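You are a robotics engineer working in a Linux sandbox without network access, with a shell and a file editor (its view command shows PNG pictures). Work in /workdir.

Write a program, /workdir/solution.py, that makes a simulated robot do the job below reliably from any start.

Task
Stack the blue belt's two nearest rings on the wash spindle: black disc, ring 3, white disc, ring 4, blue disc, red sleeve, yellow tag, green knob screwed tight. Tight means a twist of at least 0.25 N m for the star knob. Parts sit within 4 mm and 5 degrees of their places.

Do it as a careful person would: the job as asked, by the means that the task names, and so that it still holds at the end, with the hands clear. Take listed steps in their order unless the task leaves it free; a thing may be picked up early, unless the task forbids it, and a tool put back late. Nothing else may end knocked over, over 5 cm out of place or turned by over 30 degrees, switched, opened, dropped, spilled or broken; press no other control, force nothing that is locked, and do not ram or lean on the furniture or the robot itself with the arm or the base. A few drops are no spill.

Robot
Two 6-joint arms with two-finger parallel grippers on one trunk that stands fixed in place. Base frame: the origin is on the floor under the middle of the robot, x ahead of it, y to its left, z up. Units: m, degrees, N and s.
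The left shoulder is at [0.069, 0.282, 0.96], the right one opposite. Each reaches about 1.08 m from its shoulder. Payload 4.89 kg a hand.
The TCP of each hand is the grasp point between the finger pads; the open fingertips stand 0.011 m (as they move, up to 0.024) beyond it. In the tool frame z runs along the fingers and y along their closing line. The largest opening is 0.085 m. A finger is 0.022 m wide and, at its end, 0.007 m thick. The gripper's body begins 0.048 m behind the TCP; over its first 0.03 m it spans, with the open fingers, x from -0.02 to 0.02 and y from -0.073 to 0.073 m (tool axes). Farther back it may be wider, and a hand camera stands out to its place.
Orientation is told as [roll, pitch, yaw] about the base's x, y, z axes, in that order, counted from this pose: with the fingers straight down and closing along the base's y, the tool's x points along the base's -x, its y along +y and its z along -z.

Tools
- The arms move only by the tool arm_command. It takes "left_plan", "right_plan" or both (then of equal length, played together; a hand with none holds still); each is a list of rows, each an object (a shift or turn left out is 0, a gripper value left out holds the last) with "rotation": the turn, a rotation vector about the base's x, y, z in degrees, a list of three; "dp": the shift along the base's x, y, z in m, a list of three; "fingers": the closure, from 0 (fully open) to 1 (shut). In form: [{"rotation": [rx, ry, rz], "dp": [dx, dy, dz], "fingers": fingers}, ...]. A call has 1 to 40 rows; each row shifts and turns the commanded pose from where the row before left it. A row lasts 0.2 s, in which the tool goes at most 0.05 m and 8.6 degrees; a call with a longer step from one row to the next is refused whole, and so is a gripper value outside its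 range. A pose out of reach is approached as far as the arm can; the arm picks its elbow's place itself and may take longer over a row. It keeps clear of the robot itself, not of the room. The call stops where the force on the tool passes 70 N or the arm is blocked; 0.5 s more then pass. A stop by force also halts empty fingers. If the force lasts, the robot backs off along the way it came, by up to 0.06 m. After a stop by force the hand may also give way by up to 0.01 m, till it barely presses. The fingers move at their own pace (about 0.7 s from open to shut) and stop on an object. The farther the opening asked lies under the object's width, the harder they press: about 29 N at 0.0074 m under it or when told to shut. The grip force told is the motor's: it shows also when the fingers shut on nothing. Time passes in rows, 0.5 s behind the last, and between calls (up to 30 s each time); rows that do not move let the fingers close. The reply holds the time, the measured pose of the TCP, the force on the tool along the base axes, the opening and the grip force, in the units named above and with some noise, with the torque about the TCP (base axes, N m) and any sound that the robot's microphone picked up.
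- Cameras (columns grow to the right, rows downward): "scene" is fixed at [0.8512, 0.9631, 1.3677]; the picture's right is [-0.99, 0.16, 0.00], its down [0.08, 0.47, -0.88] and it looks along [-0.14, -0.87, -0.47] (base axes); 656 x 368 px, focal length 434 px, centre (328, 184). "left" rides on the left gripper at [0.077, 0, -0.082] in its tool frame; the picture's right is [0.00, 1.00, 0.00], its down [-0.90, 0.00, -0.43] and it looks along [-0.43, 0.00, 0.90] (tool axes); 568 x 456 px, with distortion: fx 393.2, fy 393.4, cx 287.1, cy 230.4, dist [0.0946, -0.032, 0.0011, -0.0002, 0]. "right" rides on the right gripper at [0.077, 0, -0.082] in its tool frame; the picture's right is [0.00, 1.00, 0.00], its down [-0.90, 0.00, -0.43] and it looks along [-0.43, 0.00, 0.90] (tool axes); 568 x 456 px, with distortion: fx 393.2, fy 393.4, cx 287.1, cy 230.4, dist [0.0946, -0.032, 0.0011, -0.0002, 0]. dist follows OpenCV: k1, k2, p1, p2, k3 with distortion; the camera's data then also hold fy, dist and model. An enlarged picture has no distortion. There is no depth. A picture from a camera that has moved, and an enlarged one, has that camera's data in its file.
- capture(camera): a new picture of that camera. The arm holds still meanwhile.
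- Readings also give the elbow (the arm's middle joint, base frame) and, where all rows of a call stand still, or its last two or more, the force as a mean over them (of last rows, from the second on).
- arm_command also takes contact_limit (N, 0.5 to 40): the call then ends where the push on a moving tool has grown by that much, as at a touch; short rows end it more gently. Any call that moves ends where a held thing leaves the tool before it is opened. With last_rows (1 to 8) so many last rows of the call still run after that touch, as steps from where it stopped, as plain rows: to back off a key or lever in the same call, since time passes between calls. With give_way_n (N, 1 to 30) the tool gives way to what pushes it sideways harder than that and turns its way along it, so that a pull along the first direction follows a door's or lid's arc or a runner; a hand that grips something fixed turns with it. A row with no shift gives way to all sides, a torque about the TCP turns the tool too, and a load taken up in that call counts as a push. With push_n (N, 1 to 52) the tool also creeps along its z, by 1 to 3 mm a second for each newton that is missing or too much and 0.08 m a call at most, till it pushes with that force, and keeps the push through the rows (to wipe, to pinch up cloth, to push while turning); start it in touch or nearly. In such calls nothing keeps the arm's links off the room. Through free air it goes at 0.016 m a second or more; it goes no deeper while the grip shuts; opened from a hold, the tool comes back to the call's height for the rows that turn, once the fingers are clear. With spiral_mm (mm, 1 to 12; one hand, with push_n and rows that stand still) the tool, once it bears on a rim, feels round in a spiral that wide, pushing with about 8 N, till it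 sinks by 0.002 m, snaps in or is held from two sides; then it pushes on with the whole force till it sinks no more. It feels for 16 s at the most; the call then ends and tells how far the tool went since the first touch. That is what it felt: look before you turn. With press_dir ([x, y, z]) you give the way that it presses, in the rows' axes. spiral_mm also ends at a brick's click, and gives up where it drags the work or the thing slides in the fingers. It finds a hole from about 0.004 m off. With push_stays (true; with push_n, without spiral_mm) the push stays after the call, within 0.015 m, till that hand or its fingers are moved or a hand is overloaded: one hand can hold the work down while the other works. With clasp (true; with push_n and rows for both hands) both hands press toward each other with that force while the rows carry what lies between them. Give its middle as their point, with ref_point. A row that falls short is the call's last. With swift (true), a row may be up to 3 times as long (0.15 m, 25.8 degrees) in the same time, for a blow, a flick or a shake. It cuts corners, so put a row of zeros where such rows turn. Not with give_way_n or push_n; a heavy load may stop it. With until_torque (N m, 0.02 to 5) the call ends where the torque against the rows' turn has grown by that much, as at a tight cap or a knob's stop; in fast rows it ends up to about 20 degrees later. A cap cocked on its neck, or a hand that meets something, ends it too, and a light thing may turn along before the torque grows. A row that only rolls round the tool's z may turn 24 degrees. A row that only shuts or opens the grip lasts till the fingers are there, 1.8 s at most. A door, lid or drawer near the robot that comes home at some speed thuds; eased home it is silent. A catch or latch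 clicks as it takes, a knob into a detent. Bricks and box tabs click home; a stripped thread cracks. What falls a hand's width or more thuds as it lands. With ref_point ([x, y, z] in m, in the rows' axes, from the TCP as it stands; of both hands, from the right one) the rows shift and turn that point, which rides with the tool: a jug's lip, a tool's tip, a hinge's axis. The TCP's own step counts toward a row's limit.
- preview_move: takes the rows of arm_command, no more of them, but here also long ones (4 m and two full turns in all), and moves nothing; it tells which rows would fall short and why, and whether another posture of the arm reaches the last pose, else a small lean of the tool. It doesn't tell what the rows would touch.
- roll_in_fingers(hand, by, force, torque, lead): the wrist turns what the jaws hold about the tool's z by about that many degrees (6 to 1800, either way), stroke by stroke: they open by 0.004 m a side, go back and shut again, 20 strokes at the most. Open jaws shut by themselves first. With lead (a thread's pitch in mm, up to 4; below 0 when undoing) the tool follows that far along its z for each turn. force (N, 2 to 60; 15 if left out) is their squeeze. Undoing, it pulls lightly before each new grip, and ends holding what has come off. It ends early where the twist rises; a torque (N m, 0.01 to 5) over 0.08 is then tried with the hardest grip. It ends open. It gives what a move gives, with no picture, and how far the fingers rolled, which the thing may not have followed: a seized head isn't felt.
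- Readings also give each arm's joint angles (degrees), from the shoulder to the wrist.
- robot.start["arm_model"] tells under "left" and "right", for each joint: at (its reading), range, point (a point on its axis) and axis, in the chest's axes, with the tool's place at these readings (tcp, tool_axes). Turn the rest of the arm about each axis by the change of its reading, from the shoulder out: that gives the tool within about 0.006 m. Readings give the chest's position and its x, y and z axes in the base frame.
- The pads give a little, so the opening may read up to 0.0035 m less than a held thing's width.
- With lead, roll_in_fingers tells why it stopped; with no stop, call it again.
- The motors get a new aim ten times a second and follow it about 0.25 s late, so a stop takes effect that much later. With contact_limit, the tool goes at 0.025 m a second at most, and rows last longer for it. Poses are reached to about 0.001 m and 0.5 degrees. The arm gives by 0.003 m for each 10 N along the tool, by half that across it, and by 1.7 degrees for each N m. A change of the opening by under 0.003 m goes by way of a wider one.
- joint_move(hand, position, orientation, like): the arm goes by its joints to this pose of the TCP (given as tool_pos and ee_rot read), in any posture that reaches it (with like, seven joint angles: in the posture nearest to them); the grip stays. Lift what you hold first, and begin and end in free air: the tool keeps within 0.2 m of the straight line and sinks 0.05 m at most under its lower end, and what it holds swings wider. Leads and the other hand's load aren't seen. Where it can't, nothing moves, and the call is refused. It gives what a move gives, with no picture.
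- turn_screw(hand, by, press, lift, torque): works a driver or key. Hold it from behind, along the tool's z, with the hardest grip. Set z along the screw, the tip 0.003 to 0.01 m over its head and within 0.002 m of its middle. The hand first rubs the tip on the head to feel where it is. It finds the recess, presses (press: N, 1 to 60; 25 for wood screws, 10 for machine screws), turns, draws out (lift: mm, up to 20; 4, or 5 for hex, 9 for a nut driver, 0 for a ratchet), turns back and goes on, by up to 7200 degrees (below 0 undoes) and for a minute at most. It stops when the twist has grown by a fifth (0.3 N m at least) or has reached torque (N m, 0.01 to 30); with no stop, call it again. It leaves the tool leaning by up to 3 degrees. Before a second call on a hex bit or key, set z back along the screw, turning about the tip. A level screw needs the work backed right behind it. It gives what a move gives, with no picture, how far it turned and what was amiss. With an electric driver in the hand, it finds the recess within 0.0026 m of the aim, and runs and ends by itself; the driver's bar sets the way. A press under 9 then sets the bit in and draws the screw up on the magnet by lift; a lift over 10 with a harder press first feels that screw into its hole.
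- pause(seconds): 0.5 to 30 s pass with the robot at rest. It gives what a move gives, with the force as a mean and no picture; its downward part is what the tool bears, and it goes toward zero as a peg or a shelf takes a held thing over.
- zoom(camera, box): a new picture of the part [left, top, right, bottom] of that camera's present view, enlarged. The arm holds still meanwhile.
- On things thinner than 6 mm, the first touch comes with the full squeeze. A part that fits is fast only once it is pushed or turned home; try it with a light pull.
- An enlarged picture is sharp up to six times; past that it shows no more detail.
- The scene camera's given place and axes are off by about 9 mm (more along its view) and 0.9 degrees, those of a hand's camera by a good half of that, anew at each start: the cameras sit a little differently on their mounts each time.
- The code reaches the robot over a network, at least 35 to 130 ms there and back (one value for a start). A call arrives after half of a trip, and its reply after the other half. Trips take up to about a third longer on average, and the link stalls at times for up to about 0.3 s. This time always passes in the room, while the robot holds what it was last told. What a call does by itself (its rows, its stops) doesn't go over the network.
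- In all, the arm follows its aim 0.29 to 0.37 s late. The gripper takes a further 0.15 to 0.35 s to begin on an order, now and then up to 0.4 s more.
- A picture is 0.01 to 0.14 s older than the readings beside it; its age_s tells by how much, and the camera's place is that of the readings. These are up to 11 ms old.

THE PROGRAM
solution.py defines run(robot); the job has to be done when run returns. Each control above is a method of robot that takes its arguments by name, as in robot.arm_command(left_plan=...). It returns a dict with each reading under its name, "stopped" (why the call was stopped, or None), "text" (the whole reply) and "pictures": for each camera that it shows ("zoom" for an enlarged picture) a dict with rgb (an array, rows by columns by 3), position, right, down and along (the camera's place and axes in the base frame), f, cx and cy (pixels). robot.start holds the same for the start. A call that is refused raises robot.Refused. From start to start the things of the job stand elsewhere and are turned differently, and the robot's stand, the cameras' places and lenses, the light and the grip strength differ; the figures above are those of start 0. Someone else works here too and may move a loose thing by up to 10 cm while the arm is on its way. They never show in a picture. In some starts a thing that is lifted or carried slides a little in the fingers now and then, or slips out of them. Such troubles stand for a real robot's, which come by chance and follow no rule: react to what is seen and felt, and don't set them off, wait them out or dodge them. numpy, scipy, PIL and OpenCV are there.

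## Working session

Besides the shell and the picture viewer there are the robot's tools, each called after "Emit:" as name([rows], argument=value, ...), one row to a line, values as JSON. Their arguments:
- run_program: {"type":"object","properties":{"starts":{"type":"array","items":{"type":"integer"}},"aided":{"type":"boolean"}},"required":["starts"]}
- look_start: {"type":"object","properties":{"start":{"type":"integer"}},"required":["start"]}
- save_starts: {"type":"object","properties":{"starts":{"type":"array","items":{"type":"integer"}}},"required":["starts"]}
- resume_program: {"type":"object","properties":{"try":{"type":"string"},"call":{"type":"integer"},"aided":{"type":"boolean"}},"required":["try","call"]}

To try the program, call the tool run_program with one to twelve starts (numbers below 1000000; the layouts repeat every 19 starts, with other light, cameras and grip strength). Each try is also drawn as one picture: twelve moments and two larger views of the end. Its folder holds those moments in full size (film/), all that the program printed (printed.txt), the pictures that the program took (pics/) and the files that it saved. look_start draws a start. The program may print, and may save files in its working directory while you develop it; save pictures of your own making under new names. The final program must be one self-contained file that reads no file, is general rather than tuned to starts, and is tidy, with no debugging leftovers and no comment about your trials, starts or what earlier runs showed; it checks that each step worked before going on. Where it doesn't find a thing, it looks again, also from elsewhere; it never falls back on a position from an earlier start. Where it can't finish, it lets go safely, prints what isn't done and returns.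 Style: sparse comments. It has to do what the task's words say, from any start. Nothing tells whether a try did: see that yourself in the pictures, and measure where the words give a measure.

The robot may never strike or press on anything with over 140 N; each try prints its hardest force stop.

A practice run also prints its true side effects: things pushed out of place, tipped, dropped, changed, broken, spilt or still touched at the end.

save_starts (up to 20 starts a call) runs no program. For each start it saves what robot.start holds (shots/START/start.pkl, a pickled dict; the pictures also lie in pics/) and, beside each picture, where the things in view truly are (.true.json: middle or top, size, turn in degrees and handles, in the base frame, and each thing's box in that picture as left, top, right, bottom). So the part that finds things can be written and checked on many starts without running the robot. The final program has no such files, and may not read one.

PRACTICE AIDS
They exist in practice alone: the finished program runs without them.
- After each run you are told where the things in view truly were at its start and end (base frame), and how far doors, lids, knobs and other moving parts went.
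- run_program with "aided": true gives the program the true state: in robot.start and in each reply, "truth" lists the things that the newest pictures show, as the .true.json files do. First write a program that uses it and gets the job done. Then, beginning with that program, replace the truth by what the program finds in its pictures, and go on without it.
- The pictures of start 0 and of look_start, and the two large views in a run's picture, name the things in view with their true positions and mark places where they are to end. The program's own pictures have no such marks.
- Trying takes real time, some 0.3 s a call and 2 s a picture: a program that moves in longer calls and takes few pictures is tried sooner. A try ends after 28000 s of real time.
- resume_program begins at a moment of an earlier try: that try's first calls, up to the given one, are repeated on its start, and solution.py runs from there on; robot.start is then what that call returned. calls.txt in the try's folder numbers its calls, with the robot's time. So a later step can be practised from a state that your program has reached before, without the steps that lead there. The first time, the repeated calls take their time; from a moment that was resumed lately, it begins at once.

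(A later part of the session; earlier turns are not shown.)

View /tmp/g.png

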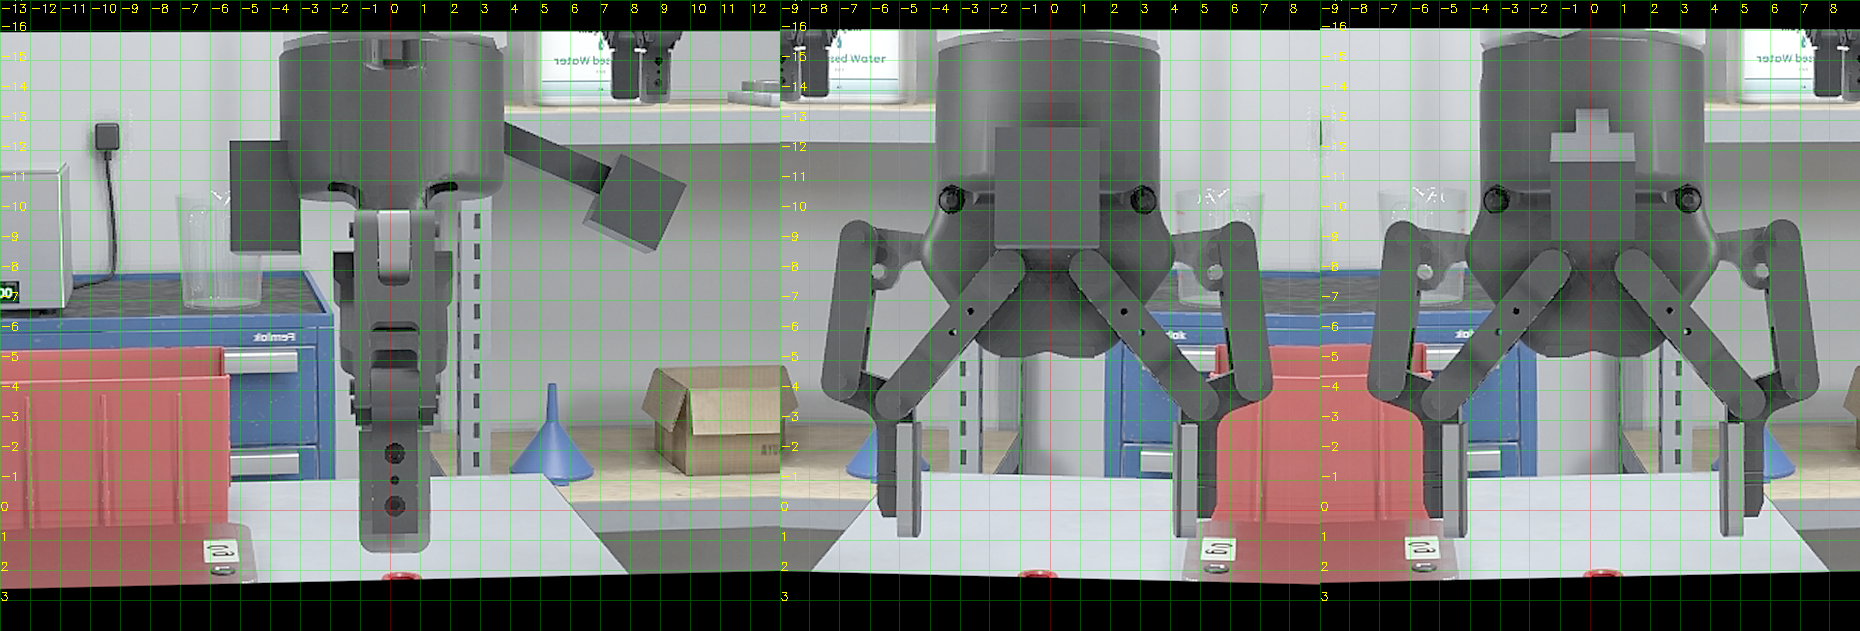

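```bash
cd /workdir; cat > dev/kin.py <<'EOF'
import numpy as np, cv2, pickle, time
from scipy.spatial.transform import Rotation as Rot
DOWN=np.diag([-1.,1,-1])
def rmat(rpy): return Rot.from_euler('xyz',rpy,degrees=True).as_matrix()@DOWN
def ori(yaw,tilt): return rmat([0,tilt,yaw])
def unit(v): return v/np.linalg.norm(v)
class Arm:
    def __init__(s,robot,h):
        s.r=robot; s.h=h; s.last=robot.start
        m=robot.start['arm_model'][h]; P=np.array(m['point'])+robot.start['chest position']; A=np.array(m['axis'])
        s.base=np.array([P[0,0],P[0,1],P[1,2]]); v=A[1]
        flat=lambda d: np.linalg.norm(d-v*(d@v))
        s.l1,s.l2,s.l3=flat(P[3]-P[1]),flat(P[4]-P[3]),flat(P[6]-P[5])
        s.off=(P[6]-s.base)@v; s.lt=np.linalg.norm(np.array(m['tcp'])-m['point'][6])
        s.yaw=0.
    def ik(s,p,R):
        w2=p-s.lt*R[:,2]; d=w2-s.base
        a=np.arctan2(d[1],d[0])-np.arcsin(s.off/np.hypot(d[0],d[1]))
        u=np.array([np.cos(a),np.sin(a),0]); v=np.array([-u[1],u[0],0])
        n=unit(np.cross(R[:,2],v)); w1=d-s.l3*n; r,z=w1@u,w1[2]; L=np.hypot(r,z)
        c=(L*L-s.l1**2-s.l2**2)/(2*s.l1*s.l2)
        j3=np.arccos(np.clip(c,-1,1)); j2=np.arctan2(r,z)-np.arctan2(s.l2*np.sin(j3),s.l1+s.l2*np.cos(j3))
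        j4=j2+j3+np.arctan2(n[2],n@u); j5=np.arccos(R[:,2]@v); j6=np.arctan2(np.cross(-n,R[:,0])@R[:,2],-n@R[:,0])
        return np.degrees([a,j2,j3,j4,j5,j6]).round(1),s.l1+s.l2-L
    @property
    def p(s): return np.array(s.last[s.h+'_tool_pos'])
    @property
    def R(s): return rmat(s.last[s.h+'_ee_rot'])
    def send(s,rows,tag='',**k):
        s.last=s.r.arm_command(**{s.h+'_plan':rows},**k); s.show(tag); return s.last
    def show(s,t=''):
        l=s.last;h=s.h
        extra=[x for x in l['text'].split('\n') if not x.startswith(('left_','right_','chest','time'))]
        print(t,'t',l['time'],l[h+'_tool_pos'],l[h+'_ee_rot'],'F',l[h+'_force'],'T',l[h+'_wrist_torque'],'op',l[h+'_opening'],l[h+'_finger_force'],l['stopped'],extra)
    def go(s,p,yaw,tilt,step=.035,fingers=None,still=0,**k):
        p0,R0=s.p,s.R; y0=s.last[s.h+'_ee_rot'][2]; y0+=360*round((s.yaw-y0)/360); t0=s.last[s.h+'_ee_rot'][1]
        p=np.array(p,float); n=int(max(1,np.ceil(np.linalg.norm(p-p0)/step),np.ceil(np.hypot(yaw-y0,tilt-t0)/7.5)))
        rows=[];Rp=R0
        for i in range(1,n+1):
            Rn=ori(y0+(yaw-y0)*i/n,t0+(tilt-t0)*i/n)
            rows.append({'dp':((p-p0)/n).tolist(),'rotation':Rot.from_matrix(Rn@Rp.T).as_rotvec(degrees=True).tolist()}); Rp=Rn
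        if fingers is not None: rows[0]['fingers']=fingers
        rows+=[{}]*0+[{'dp':[0,0,0]}]*still
        s.yaw=yaw
        for i in range(0,len(rows),40): s.send(rows[i:i+40],'go %s %.1f %.1f |'%(p.round(4),yaw,tilt),**k)
    def grip(s,f): s.send([{'fingers':f}],'grip %.2f'%f)
    def wait(s,t=.5): s.last=s.r.pause(seconds=t); s.show('pause')
def project(pic,P):
    d=np.array(P)-pic['position']; x=d@pic['right']/(d@pic['along']); y=d@pic['down']/(d@pic['along'])
    if 'dist' in pic:
        k1,k2,p1,p2,k3=pic['dist']; r2=x*x+y*y; k=1+k1*r2+k2*r2*r2
        x,y=x*k+2*p1*x*y+p2*(r2+2*x*x),y*k+p1*(r2+2*y*y)+2*p2*x*y
    return np.array([pic['cx']+pic['f']*x,pic['cy']+pic.get('fy',pic['f'])*y])
EOF
cat dev/kin.py > solution.py; cat >> solution.py <<'EOF'
def run(robot):
    L,Rr=Arm(robot,'left'),Arm(robot,'right')
    print([getattr(Rr,k) for k in('base','l1','l2','l3','off','lt')],[getattr(L,k) for k in('base','l1','l2','l3','off','lt')])
    th=robot.start['truth']; g=lambda n:[np.array(x['centre']) for x in th if x['name']==n]
    out=[]
    def shot(a,tag,P=None,half=90):
        pic=robot.capture(camera=a.h)['pictures'][a.h]; out.append((tag,a.h,pic,a.p,a.R))
        if P is not None:
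            u,v=project(pic,P)
            z=robot.zoom(camera=a.h,box=[int(u-half),int(v-half*.8),int(u+half),int(v+half*.8)])['pictures']['zoom']; out.append((tag+'z',a.h,z,a.p,a.R))
    L.go([.35,.62,1.2],0,0); L.wait(); L.wait(); 
    a=Rr
    S=g('wash spindle')[0]; K=g('black disc')[0]
    def tcp(C,z,yaw,tilt,zt): return np.array([C[0],C[1],z])-ori(yaw,tilt)@[-.011+.002,0,zt]
    # calibration views of black disc and spindle
    for yaw,tilt in ((0,0),(0,25),(-80,15),(60,30),(110,5),(150,45)):
        R=ori(yaw,tilt); al=R@[-.43,0,.903]
        for C,d,nm in ((K,.24,'K'),(S+[0,0,.02],.3,'S')):
            p=C-al*d-R@[.077,0,-.082]
            if a.ik(p,R)[1]<.01: continue
            p[2]=max(p[2],.99 if nm=='S' else .9)
            a.go([*a.p[:2],max(a.p[2],1.03)],a.yaw,a.last['right_ee_rot'][1]); a.go([*p[:2],max(p[2],1.03)],yaw,tilt); a.go(p,yaw,tilt); a.wait()
            print('   ik',a.ik(a.p,a.R),a.last['right_joint angles'])
            shot(a,nm,C,70 if nm=='K' else 110)
    a.go([*a.p[:2],1.05],a.yaw,45)
    yaw=-150; 
    a.go([.5,-.25,1.1],0,0)
    a.go(tcp(K,.95,yaw,45,.02),yaw,45,fingers=.15); a.wait();print('   ik',a.ik(a.p,a.R),a.last['right_joint angles'])
    a.go(tcp(K,.85,yaw,45,.02),yaw,45); a.wait(); shot(a,'pre',K,110)
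    a.go(tcp(K,.808,yaw,45,.02),yaw,45,step=.01,contact_limit=6); a.wait()
    a.grip(1); shot(a,'held0',K,130); robot.zoom(camera='scene',box=[120,200,320,312])
    a.go(tcp(K,.98,yaw,45,.02),yaw,45,step=.025); a.wait(); shot(a,'held1')
    yaw=-160
    d=ori(yaw,0)@[1,0,0]
    a.go(tcp(S-d*.13,.98,yaw,45,.02),yaw,45,step=.025); a.wait(); shot(a,'appr')
    a.go(tcp(S,.97,yaw,45,.02),yaw,45,step=.025); a.wait(); a.go(tcp(S,.965,yaw,45,.02),yaw,45,step=.025); a.wait(); shot(a,'over',[S[0],S[1],.96],130)
    for z in (.94,.91,.87,.83,.815):
        a.go(tcp(S,z,yaw,45,.02),yaw,45,step=.005,contact_limit=6); a.wait(); shot(a,'down')
    robot.zoom(camera='scene',box=[150,170,430,328])
    a.grip(.15)
    a.go(a.p-a.R[:,2]*.03,yaw,45,step=.01); a.go(a.p-d*.06+[0,0,.02],yaw,45,step=.02); a.go(a.p+[0,0,.15],yaw,45); shot(a,'after')
    pickle.dump(out,open('data.pkl','wb'))
EOF
```

```text
(no output)
```

Emit:
run_program(starts=[8], aided=true)

```text
start 8: the program ran to its end; ended at 136 s after 122 calls; force stops 0; side effects: none; picture: runs/004_start8/film.png
truly, at the start (base frame, m): wash spindle middle [0.678, -0.097, 0.874], turned 76.0 degrees; black disc middle [0.51, -0.017, 0.809], turned -85.0 degrees; white disc middle [0.585, 0.103, 0.815], turned -80.0 degrees; blue disc middle [0.557, 0.225, 0.816], turned -74.0 degrees; red sleeve middle [0.602, 0.381, 0.81], turned 13.0 degrees; yellow lot tag middle [0.467, 0.301, 0.805], turned -177.0 degrees; steel ring middle [0.807, -0.26, 0.893], turned -20.0 degrees; steel ring middle [0.913, -0.262, 0.893], turned -65.0 degrees; star knob middle [0.643, 0.279, 0.811], turned 116.0 degrees; bench scale tare button middle [0.724, 0.415, 0.819], slid to -0.0 (shut 0.0, open 0.002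); steel ring middle [0.759, 0.293, 0.818], turned -90.0 degrees
truly, at the end (base frame, m): wash spindle middle [0.678, -0.097, 0.874], turned 76.0 degrees; black disc middle [0.51, -0.017, 0.809], turned -85.0 degrees; white disc middle [0.585, 0.103, 0.815], turned -80.0 degrees; blue disc middle [0.557, 0.225, 0.816], turned -74.0 degrees; red sleeve middle [0.602, 0.381, 0.81], turned 13.0 degrees; yellow lot tag middle [0.467, 0.301, 0.805], turned -177.0 degrees; steel ring middle [0.807, -0.26, 0.893], turned -20.0 degrees; steel ring middle [0.913, -0.262, 0.893], turned -65.0 degrees; star knob middle [0.643, 0.279, 0.811], turned 116.0 degrees
truly, parts that move: bench scale tare button slides from 0 (shut) to 2 (open) mm: -0 at the start, -0 to -0 on the way, -0 at the end; gauge block drawer slides from 0 (shut) to 360 (open) mm: 0 at the start, 0 to 0 on the way, 0 at the end
ne, as far along as the tool got"]
pause t 121.3 [0.671, -0.1028, 0.9737] [-0.4, 44.9, -159.3] F [-0.2, -0.3, 0.6] T [0.0, -0.02, -0.03] op 0.0 24.2 None []
go [ 0.6707 -0.0997  0.8505] -160.0 45.0 | t 122.6 [0.6709, -0.1026, 0.9736] [0.1, 44.9, -159.0] F [0.6, -0.5, 0.9] T [0.0, 0.0, 0.05] op 0.0 23.6 stopped in row 3 (right hand): the force on the tool changed by as much as was asked; the commanded pose now lies on the row's line, as far along as the tool got ["right joints allow a turn about the tool's z of: [0.0, -350.0]", "stopped in row 3 (right hand): the force on the tool changed by as much as was asked; the commanded pose now lies on the row's line, as far along as the tool got"]
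pause t 123.7 [0.6709, -0.1026, 0.9737] [0.1, 44.9, -159.0] F [1.1, -0.2, 0.0] T [-0.01, -0.02, 0.02] op 0.0 24.3 None []
go [ 0.6707 -0.0997  0.8355] -160.0 45.0 | t 125.1 [0.6708, -0.1026, 0.9736] [0.1, 45.2, -159.0] F [0.1, -0.7, -0.5] T [0.01, 0.01, -0.01] op 0.0 23.8 stopped in row 3 (right hand): the force on the tool changed by as much as was asked; the commanded pose now lies on the row's line, as far along as the tool got ["right joints allow a turn about the tool's z of: [0.0, -350.0]", "stopped in row 3 (right hand): the force on the tool changed by as much as was asked; the commanded pose now lies on the row's line, as far along as the tool got"]
pause t 126.2 [0.6708, -0.1026, 0.9736] [0.1, 45.2, -159.0] F [0.1, 0.4, 0.8] T [0.0, 0.02, 0.0] op 0.0 23.8 None []
grip 0.15 t 129.4 [0.6708, -0.1026, 0.9736] [0.1, 45.1, -158.9] F [-0.2, 0.2, 0.3] T [-0.01, -0.01, 0.01] op 0.0721 0.0 None ["right joints allow a turn about the tool's z of: [0.0, -350.0]"]
go [ 0.651  -0.1102  0.9948] -160.0 45.0 | t 131.0 [0.6515, -0.1119, 0.9942] [0.3, 44.7, -159.3] F [0.3, -0.3, 0.3] T [0.02, -0.03, -0.03] op 0.0721 0.0 None ["right joints allow a turn about the tool's z of: [0.0, -350.0]"]
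go [ 0.5951 -0.1324  1.0142] -160.0 45.0 | t 133.3 [0.6231, -0.1232, 1.0052] [0.3, 44.8, -159.3] F [0.2, -0.3, 0.3] T [-0.02, -0.01, 0.0] op 0.0721 0.1 None ['right hand out of reach, approached as far as the arm can: row 3 (row 3: joint 6 at its end (1 is at the shoulder); short by 0.016 m and 1.0 degrees)', "right joints allow a turn about the tool's z of: [0.0, -350.0]"]
go [ 0.6231 -0.1232  1.1552] -160.0 45.0 | t 136.0 [0.6239, -0.1221, 1.1552] [0.3, 44.8, -159.3] F [-0.3, -0.2, -0.1] T [0.03, 0.0, 0.04] op 0.0721 0.1 None ["right joints allow a turn about the tool's z of: [0.0, -350.0]"]
```

```bash
cd /workdir; sed -e 's/\["right joints allow.*//' -e 's/stopped in row \([0-9]*\) (right hand): the force on the tool changed.*/CONTACT\1/' runs/004_start8/printed.txt > /tmp/p.txt; (sed -n 1,22p /tmp/p.txt; echo ...; tail -38 /tmp/p.txt | head -28) | cut -c1-210
```

```text
[array([ 0.0598, -0.42  ,  0.96  ]), np.float64(0.4249876438148558), np.float64(0.3919565903704427), np.float64(0.14142293802675135), np.float64(0.13397620999999998), np.float64(0.142)] [array([0.0598, 0.42  , 
go [0.35 0.62 1.2 ] 0.0 0.0 | t 3.0 [0.3495, 0.6184, 1.1987] [-0.2, -0.1, 0.0] F [0.8, -0.3, 0.2] T [0.01, -0.02, 0.03] op 0.0852 0.0 None ["left joints allow a turn about the tool's z of: [110.0, -230.0]"]
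pause t 4.1 [0.3496, 0.6182, 1.1987] [0.0, 0.0, 0.0] F [0.3, 0.6, 0.2] T [0.02, 0.01, -0.04] op 0.0852 0.1 None []
pause t 5.3 [0.3496, 0.6182, 1.1986] [0.0, 0.0, 0.0] F [0.4, -0.1, -0.3] T [0.0, -0.03, 0.0] op 0.0852 0.1 None []
go [ 0.5259 -0.1937  1.1368] 0.0 0.0 | t 6.3 [0.526, -0.1936, 1.1368] [0.0, 0.0, 0.0] F [0.4, 0.1, 0.1] T [0.0, -0.01, 0.0] op 0.0851 0.0 None 
go [ 0.4838 -0.017   1.03  ] 0.0 0.0 | t 8.5 [0.4828, -0.0168, 1.0287] [-0.1, 0.0, 0.0] F [0.0, 1.1, -1.2] T [0.02, -0.01, 0.02] op 0.0851 0.0 None 
go [ 0.4838 -0.017   0.9437] 0.0 0.0 | t 9.8 [0.485, -0.0169, 0.9452] [0.0, 0.0, 0.0] F [0.0, -0.1, -0.3] T [-0.02, -0.01, 0.01] op 0.0851 0.2 None 
pause t 11.0 [0.4849, -0.017, 0.9454] [0.0, 0.0, 0.0] F [1.0, 0.4, 0.6] T [-0.01, 0.0, 0.04] op 0.0851 0.0 None []
   ik (array([ 30.2,  20.1, 113.7, 133.9,  90. ,  30.2]), np.float64(0.36960586137441004)) [30.3, 16.7, 0.0, 100.6, 117.3, 90.0, 30.3]
go [ 0.4849 -0.017   1.03  ] 0.0 0.0 | t 12.7 [0.4853, -0.0178, 1.0291] [0.0, -0.1, 0.0] F [0.0, -0.2, -0.2] T [0.03, -0.01, -0.01] op 0.0851 0.2 None 
go [ 0.626  -0.097   1.0829] 0.0 0.0 | t 14.5 [0.6269, -0.0967, 1.0831] [0.1, 0.1, 0.0] F [0.3, 0.8, -1.2] T [-0.03, 0.02, -0.02] op 0.0851 0.1 None 
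go [ 0.626  -0.097   1.0829] 0.0 0.0 | t 15.4 [0.6257, -0.0967, 1.0825] [0.0, 0.0, 0.0] F [0.2, 0.1, -0.4] T [0.0, 0.02, 0.0] op 0.0851 0.0 None 
pause t 16.6 [0.6257, -0.0967, 1.0826] [0.0, 0.0, 0.0] F [0.1, 0.3, 0.0] T [0.03, 0.01, 0.0] op 0.0851 0.0 None []
   ik (array([ 17.9,  17.9,  93.1, 110.9,  90. ,  17.9]), np.float64(0.2544279731703244)) [17.9, 20.2, 0.0, 74.7, 95.0, 90.0, 17.9]
go [ 0.6257 -0.0967  1.0826] 0.0 0.0 | t 17.8 [0.6257, -0.0967, 1.0826] [0.0, 0.0, 0.0] F [0.4, 0.2, -0.8] T [-0.02, 0.04, 0.0] op 0.0851 0.0 None 
go [ 0.5432 -0.017   1.03  ] 0.0 25.0 | t 19.4 [0.5434, -0.0175, 1.0317] [0.2, 24.7, 0.2] F [-0.3, 0.4, -0.2] T [0.02, -0.07, -0.02] op 0.0851 0.1 None 
go [ 0.5432 -0.017   0.9422] 0.0 25.0 | t 20.8 [0.5431, -0.0163, 0.9426] [-0.3, 25.4, -0.1] F [0.1, 0.3, 0.1] T [-0.03, 0.02, -0.01] op 0.0851 0.0 None 
pause t 21.9 [0.5429, -0.0163, 0.943] [-0.3, 25.3, -0.1] F [0.0, -0.8, 0.1] T [0.01, 0.0, 0.01] op 0.0851 0.0 None []
   ik (array([25.2, 28.3, 93.6, 98.6, 79.7, 23.1]), np.float64(0.25706431832232535)) [23.8, 33.3, 0.0, 73.6, 83.3, 80.3, 21.8]
go [ 0.5429 -0.0163  1.03  ] 0.0 25.3 | t 23.6 [0.5421, -0.0166, 1.03] [0.1, 25.1, -0.3] F [-0.1, -0.2, 0.0] T [0.02, 0.03, -0.01] op 0.0851 0.2 None 
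go [ 0.7107 -0.097   1.0872] 0.0 25.0 | t 25.7 [0.7112, -0.0973, 1.0852] [0.2, 25.1, 0.2] F [0.4, -0.3, 0.1] T [0.0, 0.02, -0.01] op 0.0851 0.0 None 
go [ 0.7107 -0.097   1.0872] 0.0 25.0 | t 26.7 [0.7104, -0.0979, 1.0873] [-0.4, 25.1, 0.0] F [0.4, 0.2, -1.5] T [0.02, 0.03, 0.0] op 0.0851 0.0 None 
...
   ik (array([  45.3,   31.1,  117.7,  163.2,  133.1, -110.6]), np.float64(0.39323807748495393)) [52.4, 24.4, 0.0, 108.4, 140.4, 134.5, -100.9]
go [0.4452 0.0223 1.03  ] 150.0 45.0 | t 77.1 [0.4425, 0.0225, 1.0296] [-0.1, 45.0, 150.1] F [0.3, 0.5, -0.7] T [0.04, 0.02, 0.02] op 0.0851 0.0 None 
go [ 0.5942 -0.0486  1.0643] 150.0 45.0 | t 78.9 [0.5934, -0.0483, 1.0649] [0.2, 44.8, 149.7] F [-0.8, -0.9, 0.2] T [0.03, 0.02, -0.02] op 0.0851 0.0 None 
go [ 0.5942 -0.0486  1.0643] 150.0 45.0 | t 79.9 [0.5951, -0.0484, 1.0639] [0.1, 44.9, 150.2] F [-0.9, 1.0, -0.2] T [0.01, -0.03, -0.03] op 0.0851 0.1 None 
pause t 81.0 [0.5951, -0.0484, 1.0638] [0.1, 44.9, 150.2] F [0.3, 1.0, -0.6] T [0.0, 0.01, -0.02] op 0.0851 0.1 None []
   ik (array([  30.7,   23.5,  105.6,  155.2,  128. , -128.6]), np.float64(0.32232086532625354)) [36.8, 18.5, 0.0, 96.3, 136.2, 130.4, -121.3]
go [ 0.5951 -0.0484  1.05  ] 150.0 45.0 | t 82.3 [0.5953, -0.0482, 1.0503] [-0.2, 45.2, 150.0] F [-0.1, -0.7, -0.9] T [-0.03, -0.01, 0.0] op 0.0851 0.1 None 
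go [ 0.5  -0.25  1.1 ] 0.0 0.0 | t 87.4 [0.5019, -0.2514, 1.1001] [0.2, 0.0, -0.1] F [-0.5, -0.2, -0.4] T [-0.02, -0.01, 0.03] op 0.0851 0.1 None 
go [ 0.5033 -0.0209  0.9705] -150.0 45.0 | t 92.4 [0.5031, -0.0236, 0.9706] [0.2, 44.1, -146.6] F [1.1, -0.7, -0.2] T [0.04, -0.03, 0.03] op 0.072 0.0 None ['right hand out of reach, approached as far as the ar
pause t 93.5 [0.5032, -0.0239, 0.9704] [0.3, 44.1, -146.6] F [0.2, 0.0, 0.2] T [0.01, 0.0, 0.03] op 0.072 0.1 None []
   ik (array([ 27.9,  29.7, 125.2, 198.9,  86.5, 176. ]), np.float64(0.4396921711311112)) [27.0, 11.5, 0.0, 128.8, 184.2, 85.8, 175.4]
go [ 0.5033 -0.0209  0.8705] -150.0 45.0 | t 94.7 [0.5051, -0.0246, 0.9377] [0.7, 44.4, -146.3] F [1.0, -0.8, -0.3] T [-0.07, -0.01, 0.01] op 0.072 0.1 None ['right hand out of reach, approached as far as the a
pause t 95.9 [0.5052, -0.0246, 0.9378] [0.7, 44.4, -146.3] F [-0.7, 0.9, -0.4] T [-0.01, 0.04, 0.0] op 0.072 0.1 None []
go [ 0.5033 -0.0209  0.8285] -150.0 45.0 | t 98.7 [0.5058, -0.0255, 0.8988] [0.1, 44.7, -146.7] F [-0.4, -0.2, 0.4] T [0.02, 0.01, -0.03] op 0.0722 0.1 None ['right hand out of reach, approached as far as the a
pause t 99.9 [0.5058, -0.0255, 0.8987] [0.1, 44.7, -146.7] F [-0.5, 0.0, 0.3] T [-0.01, 0.01, -0.01] op 0.0722 0.0 None []
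grip 1.00 t 101.9 [0.5058, -0.0255, 0.8987] [0.1, 44.7, -146.7] F [-1.0, -0.6, 0.1] T [-0.03, 0.02, 0.01] op 0.0 24.8 None 
go [ 0.5033 -0.0209  1.0005] -150.0 45.0 | t 103.5 [0.5057, -0.0266, 0.9301] [0.6, 44.5, -146.8] F [0.4, 0.0, -0.3] T [0.02, 0.04, -0.02] op 0.0 24.2 None ['right hand out of reach, approached as far as the arm
pause t 104.6 [0.5058, -0.0266, 0.93] [0.7, 44.5, -146.8] F [0.8, 0.5, 0.2] T [0.03, 0.0, -0.01] op 0.0 24.3 None []
go [ 0.5485 -0.1441  1.0005] -160.0 45.0 | t 106.7 [0.5483, -0.1438, 1.0001] [-0.4, 45.0, -159.8] F [0.0, -0.6, 0.1] T [-0.01, 0.0, -0.01] op 0.0 24.2 None 
pause t 107.9 [0.5484, -0.1437, 1.0] [-0.3, 45.0, -159.8] F [-0.6, -0.5, 0.1] T [0.01, -0.01, 0.0] op 0.0 24.5 None []
go [ 0.6707 -0.0997  0.9905] -160.0 45.0 | t 110.0 [0.6511, -0.109, 0.9921] [0.6, 45.0, -158.6] F [0.3, 0.3, 0.5] T [0.01, -0.03, -0.03] op 0.0 24.7 None ['right hand out of reach, approached as far as the arm 
pause t 111.1 [0.651, -0.109, 0.992] [0.6, 45.1, -158.6] F [-0.5, -1.7, -0.1] T [0.0, -0.01, 0.0] op 0.0 24.1 None []
go [ 0.6707 -0.0997  0.9855] -160.0 45.0 | t 112.3 [0.6706, -0.1026, 0.9855] [0.6, 45.1, -158.6] F [-0.9, -0.1, -0.4] T [-0.01, -0.02, -0.01] op 0.0 24.0 None 
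pause t 113.4 [0.6708, -0.1026, 0.9854] [0.6, 45.1, -158.6] F [-1.0, -0.9, 0.6] T [0.02, 0.04, -0.01] op 0.0 24.4 None []
go [ 0.6707 -0.0997  0.9605] -160.0 45.0 | t 114.8 [0.6707, -0.1026, 0.9854] [0.6, 45.1, -158.6] F [0.2, -0.7, 0.0] T [0.0, -0.01, -0.01] op 0.0 24.6 None ['right hand out of reach, approached as far as the arm
pause t 116.0 [0.6708, -0.1026, 0.9854] [0.6, 45.1, -158.6] F [0.8, 0.6, -0.4] T [-0.01, 0.04, -0.01] op 0.0 23.6 None []
go [ 0.6707 -0.0997  0.9305] -160.0 45.0 | t 117.8 [0.6708, -0.1017, 0.9736] [0.6, 45.1, -158.6] F [1.8, 0.6, 0.8] T [0.06, -0.07, 0.0] op 0.0 24.4 CONTACT5
pause t 118.9 [0.6707, -0.1026, 0.9737] [0.5, 45.1, -158.6] F [-0.5, 0.1, 0.5] T [0.05, 0.04, 0.01] op 0.0 24.3 None []
```

```bash
cd /workdir; python3 - <<'EOF'
s=open('dev/kin.py').read()
s=s.replace("""s.l1,s.l2,s.l3=flat(P[3]-P[1]),flat(P[4]-P[3]),flat(P[6]-P[5])""","""s.l1,s.l2,s.l3=flat(P[3]-P[1]),flat(P[4]-P[3]),abs((P[6]-P[5])@A[5])""")
s=s.replace("s.lt=np.linalg.norm(np.array(m['tcp'])-m['point'][6])","s.lt=abs((np.array(m['tcp'])-m['point'][5])@A[6])")
s=s.replace("extra=[x for x in l['text'].split('\\n') if not x.startswith(('left_','right_','chest','time'))]","extra=[x[:150] for x in l['text'].split('\\n') if not x.startswith(('left_','right_','chest','time','right joints allow','left joints allow'))]").replace(",l['stopped'],extra)",",extra or '')")
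s=s.replace("    def grip(s,f)","""    def fine(s,p,yaw,tilt,n=3):
        for _ in range(n):
            if np.linalg.norm(s.p-p)<.0004 and Rot.from_matrix(s.R@ori(yaw,tilt).T).magnitude()<.004: break
            s.go(p,yaw,tilt)
    def grip(s,f)""")
open('dev/kin.py','w').write(s)
EOF
cat dev/kin.py > solution.py; cat >> solution.py <<'EOF'
def run(robot):
    L,Rr=Arm(robot,'left'),Arm(robot,'right')
    th=robot.start['truth']; g=lambda n:[np.array(x['centre']) for x in th if x['name']==n]
    out=[]
    def shot(a,tag,P=None,half=90):
        pic=robot.capture(camera=a.h)['pictures'][a.h]; out.append((tag,a.h,pic,a.p,a.R))
        if P is not None:
            u,v=project(pic,P)
            z=robot.zoom(camera=a.h,box=[int(u-half),int(v-half*.8),int(u+half),int(v+half*.8)])['pictures']['zoom']; out.append((tag+'z',a.h,z,a.p,a.R))
    L.go([.35,.62,1.2],0,0)
    a=Rr
    S=g('wash spindle')[0]; K=g('black disc')[0]
    def tcp(C,z,yaw,tilt,zt): return np.array([C[0],C[1],z])-ori(yaw,tilt)@[-.011,0,zt]+ori(yaw,0)@[-.002,0,0]
    def choose(C,z):
        for yaw in range(-175,-90,5):
            j,m=a.ik(tcp(C,z,yaw,45,.02),ori(yaw,45))
            if 0<j[5]<160 and m>0.003: print('yaw',yaw,j,m); return yaw
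    def stack(K,zc,zt,f,zs):
        yaw=choose(K,zc)
        a.go(tcp(K,1.0,yaw,45,zt),yaw,45,fingers=f); print('   ik',a.ik(a.p,a.R),a.last['right_joint angles'])
        a.go(tcp(K,zc+.045,yaw,45,zt),yaw,45); a.fine(tcp(K,zc+.045,yaw,45,zt),yaw,45); shot(a,'pre',K,130)
        a.go(tcp(K,zc,yaw,45,zt),yaw,45,step=.005,contact_limit=6); a.fine(tcp(K,zc,yaw,45,zt),yaw,45)
        a.grip(1); shot(a,'held0',K,150)
        a.go(tcp(K,.98,yaw,45,zt),yaw,45,step=.025); a.wait(); shot(a,'held1')
        yaw=choose(S,.85)
        d=ori(yaw,0)@[1,0,0]
        a.go(tcp(S,.985,yaw,45,zt),yaw,45,step=.025); a.fine(tcp(S,.98,yaw,45,zt),yaw,45); shot(a,'over',[S[0],S[1],.96],150)
        for z in (.94,.91,zs+.02,zs-.004):
            a.go(tcp(S,z,yaw,45,zt),yaw,45,step=.005,contact_limit=6); a.wait()
        shot(a,'down')
        robot.zoom(camera='scene',box=[150,170,430,328])
        a.grip(f)
        a.go(a.p-a.R[:,2]*.03,yaw,45,step=.01); a.go(a.p-d*.06+[0,0,.02],yaw,45,step=.02); a.go(a.p+[0,0,.15],yaw,45); shot(a,'after')
    stack(K,.808,.02,.15,.82)
    rings=sorted([c for c in g('steel ring') if c[2]>.85],key=lambda c:c[0])
    stack(rings[0],.888,.014,0,.826)
    stack(g('white disc')[0],.82,.02,.15,.852)
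    stack(rings[1],.888,.014,0,.858)
    pickle.dump(out,open('data.pkl','wb'))
EOF
```

```text
(no output)
```

Emit:
run_program(starts=[8], aided=true)

```text
start 8: the program crashed; ended at 30 s after 24 calls; force stops 0; side effects: ws low is still touched; picture: runs/005_start8/film.png
truly, at the start (base frame, m): wash spindle middle [0.678, -0.097, 0.874], turned 76.0 degrees; black disc middle [0.51, -0.017, 0.809], turned -85.0 degrees; white disc middle [0.585, 0.103, 0.815], turned -80.0 degrees; blue disc middle [0.557, 0.225, 0.816], turned -74.0 degrees; red sleeve middle [0.602, 0.381, 0.81], turned 13.0 degrees; yellow lot tag middle [0.467, 0.301, 0.805], turned -177.0 degrees; steel ring middle [0.807, -0.26, 0.893], turned -20.0 degrees; steel ring middle [0.913, -0.262, 0.893], turned -65.0 degrees; star knob middle [0.643, 0.279, 0.811], turned 116.0 degrees; bench scale tare button middle [0.724, 0.415, 0.819], slid to -0.0 (shut 0.0, open 0.002); steel ring middle [0.759, 0.293, 0.818], turned -90.0 degrees
truly, at the end (base frame, m): wash spindle middle [0.678, -0.097, 0.874], turned 76.0 degrees; black disc middle [0.678, -0.097, 0.98], turned -95.0 degrees; white disc middle [0.585, 0.103, 0.815], turned -80.0 degrees; blue disc middle [0.557, 0.225, 0.816], turned -74.0 degrees; red sleeve middle [0.602, 0.381, 0.81], turned 13.0 degrees; yellow lot tag middle [0.467, 0.301, 0.805], turned -177.0 degrees; steel ring middle [0.807, -0.26, 0.893], turned -20.0 degrees; steel ring middle [0.913, -0.262, 0.893], turned -65.0 degrees; star knob middle [0.643, 0.279, 0.811], turned 116.0 degrees; parts tray middle [0.805, 0.2, 0.809], turned -90.0 degrees; steel ring middle [0.852, 0.2, 0.818], turned -22.0 degrees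; steel ring middle [0.759, 0.293, 0.818], turned -90.0 degrees
truly, parts that move: bench scale tare button slides from 0 (shut) to 2 (open) mm: -0 at the start, -0 to -0 on the way, -0 at the end; gauge block drawer slides from 0 (shut) to 360 (open) mm: 0 at the start, 0 to 0 on the way, 0 at the end
.8299] -130.0 45.0 | t 17.2 [0.5046, -0.0235, 0.83] [0.1, 45.0, -130.2] F [0.2, -0.2, 1.1] T [-0.04, -0.05, 0.02] op 0.0723 0.1 
go [ 0.5046 -0.0234  0.8299] -130.0 45.0 | t 18.1 [0.5046, -0.0235, 0.8301] [0.1, 45.0, -129.7] F [0.6, -0.3, 0.4] T [-0.02, 0.03, 0.0] op 0.0723 0.0 
grip 1.00 t 20.2 [0.5046, -0.0229, 0.8301] [0.1, 45.0, -129.7] F [-0.3, -0.3, -0.2] T [-0.02, 0.03, 0.03] op 0.0545 31.4 
go [ 0.5046 -0.0234  1.0019] -130.0 45.0 | t 22.7 [0.5044, -0.0243, 1.0013] [0.1, 44.9, -129.7] F [0.5, -0.6, -1.4] T [0.0, 0.01, 0.0] op 0.0545 32.1 
pause t 23.8 [0.5046, -0.0242, 1.0018] [0.1, 44.9, -129.7] F [-0.7, -1.0, -0.6] T [-0.04, -0.02, -0.02] op 0.0545 31.3 
yaw -140 [  8.5  33.  116.6 190.1  68.3 156.6] 0.3864456096893512
go [ 0.6716 -0.1024  1.0069] -140.0 45.0 | t 26.3 [0.6723, -0.1027, 1.0077] [-0.4, 45.1, -140.5] F [-0.6, 0.6, -0.9] T [-0.03, -0.05, 0.06] op 0.0545 31.5 
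go [ 0.6716 -0.1024  1.0019] -140.0 45.0 | t 27.4 [0.6712, -0.1027, 1.001] [0.0, 44.8, -140.2] F [-0.2, -0.1, -0.4] T [0.04, 0.03, 0.01] op 0.0545 31.2 
go [ 0.6716 -0.1024  1.0019] -140.0 45.0 | t 28.4 [0.6712, -0.1022, 1.0022] [0.0, 45.3, -139.8] F [-0.2, -0.7, -0.6] T [-0.01, 0.01, 0.01] op 0.0545 31.4 
go [ 0.6716 -0.1024  1.0019] -140.0 45.0 | t 29.4 [0.6722, -0.102, 1.0009] [0.5, 45.0, -139.4] F [-0.2, 0.4, -0.1] T [-0.01, 0.0, -0.01] op 0.0545 31.4 
Traceback (most recent call last):
  File "solution.py", line 91, in run
    stack(K,.808,.02,.15,.82)
    ~~~~~^^^^^^^^^^^^^^^^^^^^
  File "solution.py", line 84, in stack
    a.go(tcp(S,.985,yaw,45,zt),yaw,45,step=.025); a.fine(tcp(S,.98,yaw,45,zt),yaw,45); shot(a,'over',[S[0],S[1],.96],150)
                                                                                       ~~~~^^^^^^^^^^^^^^^^^^^^^^^^^^^^^^
  File "solution.py", line 66, in shot
    z=robot.zoom(camera=a.h,box=[int(u-half),int(v-half*.8),int(u+half),int(v+half*.8)])['pictures']['zoom']; out.append((tag+'z',a.h,z,a.p,a.R))
      ~~~~~~~~~~^^^^^^^^^^^^^^^^^^^^^^^^^^^^^^^^^^^^^^^^^^^^^^^^^^^^^^^^^^^^^^^^^^^^^^^^
Refused: 459 is not a number from 0 to 456
```

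```bash
cd /workdir; sed -i 's/box=\[int(u-half),int(v-half\*.8),int(u+half),int(v+half\*.8)\]/box=[max(0,int(u-half)),max(0,int(v-half*.8)),min(568,int(u+half)),min(456,int(v+half*.8))]/; s/def fine(s,p,yaw,tilt,n=3)/def fine(s,p,yaw,tilt,n=2)/; s/<.0004 and/<.0007 and/; s/magnitude()<.004/magnitude()<.01/' solution.py dev/kin.py; grep -n "box=" solution.py | cut -c1-200
```

```text
66:            z=robot.zoom(camera=a.h,box=[max(0,int(u-half)),max(0,int(v-half*.8)),min(568,int(u+half)),min(456,int(v+half*.8))])['pictures']['zoom']; out.append((tag+'z',a.h,z,a.p,a.R))
88:        robot.zoom(camera='scene',box=[150,170,430,328])
```

Emit:
run_program(starts=[8], aided=true)

```text
start 8: the program ran to its end; ended at 163 s after 132 calls; force stops 0; side effects: none; picture: runs/006_start8/film.png
truly, at the start (base frame, m): wash spindle middle [0.678, -0.097, 0.874], turned 76.0 degrees; black disc middle [0.51, -0.017, 0.809], turned -85.0 degrees; white disc middle [0.585, 0.103, 0.815], turned -80.0 degrees; blue disc middle [0.557, 0.225, 0.816], turned -74.0 degrees; red sleeve middle [0.602, 0.381, 0.81], turned 13.0 degrees; yellow lot tag middle [0.467, 0.301, 0.805], turned -177.0 degrees; steel ring middle [0.807, -0.26, 0.893], turned -20.0 degrees; steel ring middle [0.913, -0.262, 0.893], turned -65.0 degrees; star knob middle [0.643, 0.279, 0.811], turned 116.0 degrees; bench scale tare button middle [0.724, 0.415, 0.819], slid to -0.0 (shut 0.0, open 0.002); steel ring middle [0.759, 0.293, 0.818], turned -90.0 degrees
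truly, at the end (base frame, m): wash spindle middle [0.678, -0.097, 0.874], turned 76.0 degrees; black disc middle [0.509, -0.02, 0.809], turned -86.0 degrees; white disc middle [0.678, -0.097, 0.849], turned -99.0 degrees; blue disc middle [0.557, 0.225, 0.816], turned -74.0 degrees; red sleeve middle [0.602, 0.381, 0.81], turned 13.0 degrees; yellow lot tag middle [0.467, 0.301, 0.805], turned -177.0 degrees; steel ring middle [0.678, -0.097, 0.833], turned -5.0 degrees; steel ring middle [0.678, -0.097, 0.865], turned -49.0 degrees; star knob middle [0.643, 0.279, 0.811], turned 116.0 degrees
truly, parts that move: bench scale tare button slides from 0 (shut) to 2 (open) mm: -0 at the start, -0 to -0 on the way, -0 at the end; gauge block drawer slides from 0 (shut) to 360 (open) mm: 0 at the start, 0 to 0 on the way, 0 at the end; demagnetiser pulse button slides from 0 (shut) to 4 (open) mm: -0 at the start, -0 to -0 on the way, -0 at the end
.22, -0.12, -0.03] op 0.0802 31.2 
go [ 0.9093 -0.2637  0.9977] -155.0 45.0 | t 136.8 [0.9105, -0.2639, 0.9979] [-0.3, 45.1, -154.9] F [0.5, -0.1, -3.8] T [-0.04, 0.02, 0.02] op 0.0802 31.7 
pause t 137.9 [0.9105, -0.2639, 0.9977] [-0.3, 45.1, -154.9] F [-0.1, 0.0, -3.1] T [-0.03, 0.0, 0.01] op 0.0802 31.9 
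yaw -140 [  8.5  33.  116.6 190.1  68.3 156.6] 0.3864456096893512
go [ 0.6748 -0.0996  1.0027] -140.0 45.0 | t 141.2 [0.6717, -0.0979, 1.0022] [0.4, 45.0, -140.0] F [-0.3, 0.3, -3.2] T [-0.04, -0.02, 0.01] op 0.0802 32.0 
go [ 0.6748 -0.0996  0.9977] -140.0 45.0 | t 142.2 [0.6754, -0.1, 0.9979] [-0.2, 45.3, -139.9] F [-0.1, 0.0, -3.0] T [0.0, 0.04, 0.01] op 0.0802 32.0 
go [ 0.6748 -0.0996  0.9577] -140.0 45.0 | t 145.1 [0.676, -0.1007, 0.9569] [-0.2, 44.7, -140.3] F [-0.2, -0.3, -3.5] T [0.0, -0.03, 0.0] op 0.0802 32.0 
pause t 146.2 [0.6758, -0.1008, 0.957] [-0.2, 44.7, -140.3] F [0.1, -0.9, -4.3] T [0.01, 0.01, -0.02] op 0.0802 31.9 
go [ 0.6748 -0.0996  0.9277] -140.0 45.0 | t 148.2 [0.6762, -0.1, 0.9269] [0.2, 45.0, -139.6] F [0.0, 0.8, -4.0] T [-0.01, 0.04, 0.01] op 0.0802 31.6 
pause t 149.4 [0.6762, -0.1, 0.9271] [0.2, 45.0, -139.6] F [0.0, 0.0, -4.3] T [-0.02, 0.02, -0.02] op 0.0802 31.5 
go [ 0.6748 -0.0996  0.8957] -140.0 45.0 | t 151.6 [0.6744, -0.0981, 0.8968] [0.2, 45.0, -140.1] F [0.1, -0.4, -3.8] T [0.0, -0.01, -0.01] op 0.0802 31.5 
pause t 152.7 [0.6745, -0.0982, 0.897] [0.2, 45.0, -140.1] F [-0.5, 0.2, -4.2] T [-0.02, 0.0, -0.01] op 0.0802 31.8 
go [ 0.6748 -0.0996  0.8717] -140.0 45.0 | t 154.7 [0.6757, -0.0997, 0.8786] [-0.1, 45.2, -140.2] F [-0.9, 0.2, -1.1] T [-0.01, -0.05, -0.01] op 0.0802 32.0 ["stopped in row 6 (right hand): the force on the tool changed by as much as was asked; the commanded pose now lies on the row's line, as far along as t"]
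pause t 155.8 [0.6758, -0.0996, 0.8786] [-0.1, 45.2, -140.3] F [-0.9, 0.4, -3.5] T [0.0, 0.0, -0.02] op 0.0802 31.4 
grip 0.00 t 157.5 [0.6756, -0.0996, 0.8789] [-0.3, 45.0, -140.0] F [-0.6, 0.1, 0.1] T [-0.01, 0.03, 0.03] op 0.0854 0.0 
go [ 0.6595 -0.1134  0.9001] -140.0 45.0 | t 159.1 [0.6585, -0.1131, 0.899] [-0.3, 45.1, -140.5] F [0.1, 0.2, -0.2] T [-0.01, 0.0, 0.01] op 0.0854 0.1 
go [ 0.6125 -0.1517  0.919 ] -140.0 45.0 | t 160.7 [0.6115, -0.1526, 0.9196] [0.2, 45.1, -139.8] F [-0.9, 0.1, -0.2] T [0.0, -0.01, 0.02] op 0.0854 0.0 
go [ 0.6115 -0.1526  1.0696] -140.0 45.0 | t 162.5 [0.6125, -0.1523, 1.0691] [0.2, 44.9, -139.8] F [-0.8, 0.6, -0.4] T [-0.02, 0.01, 0.0] op 0.0854 0.0
```

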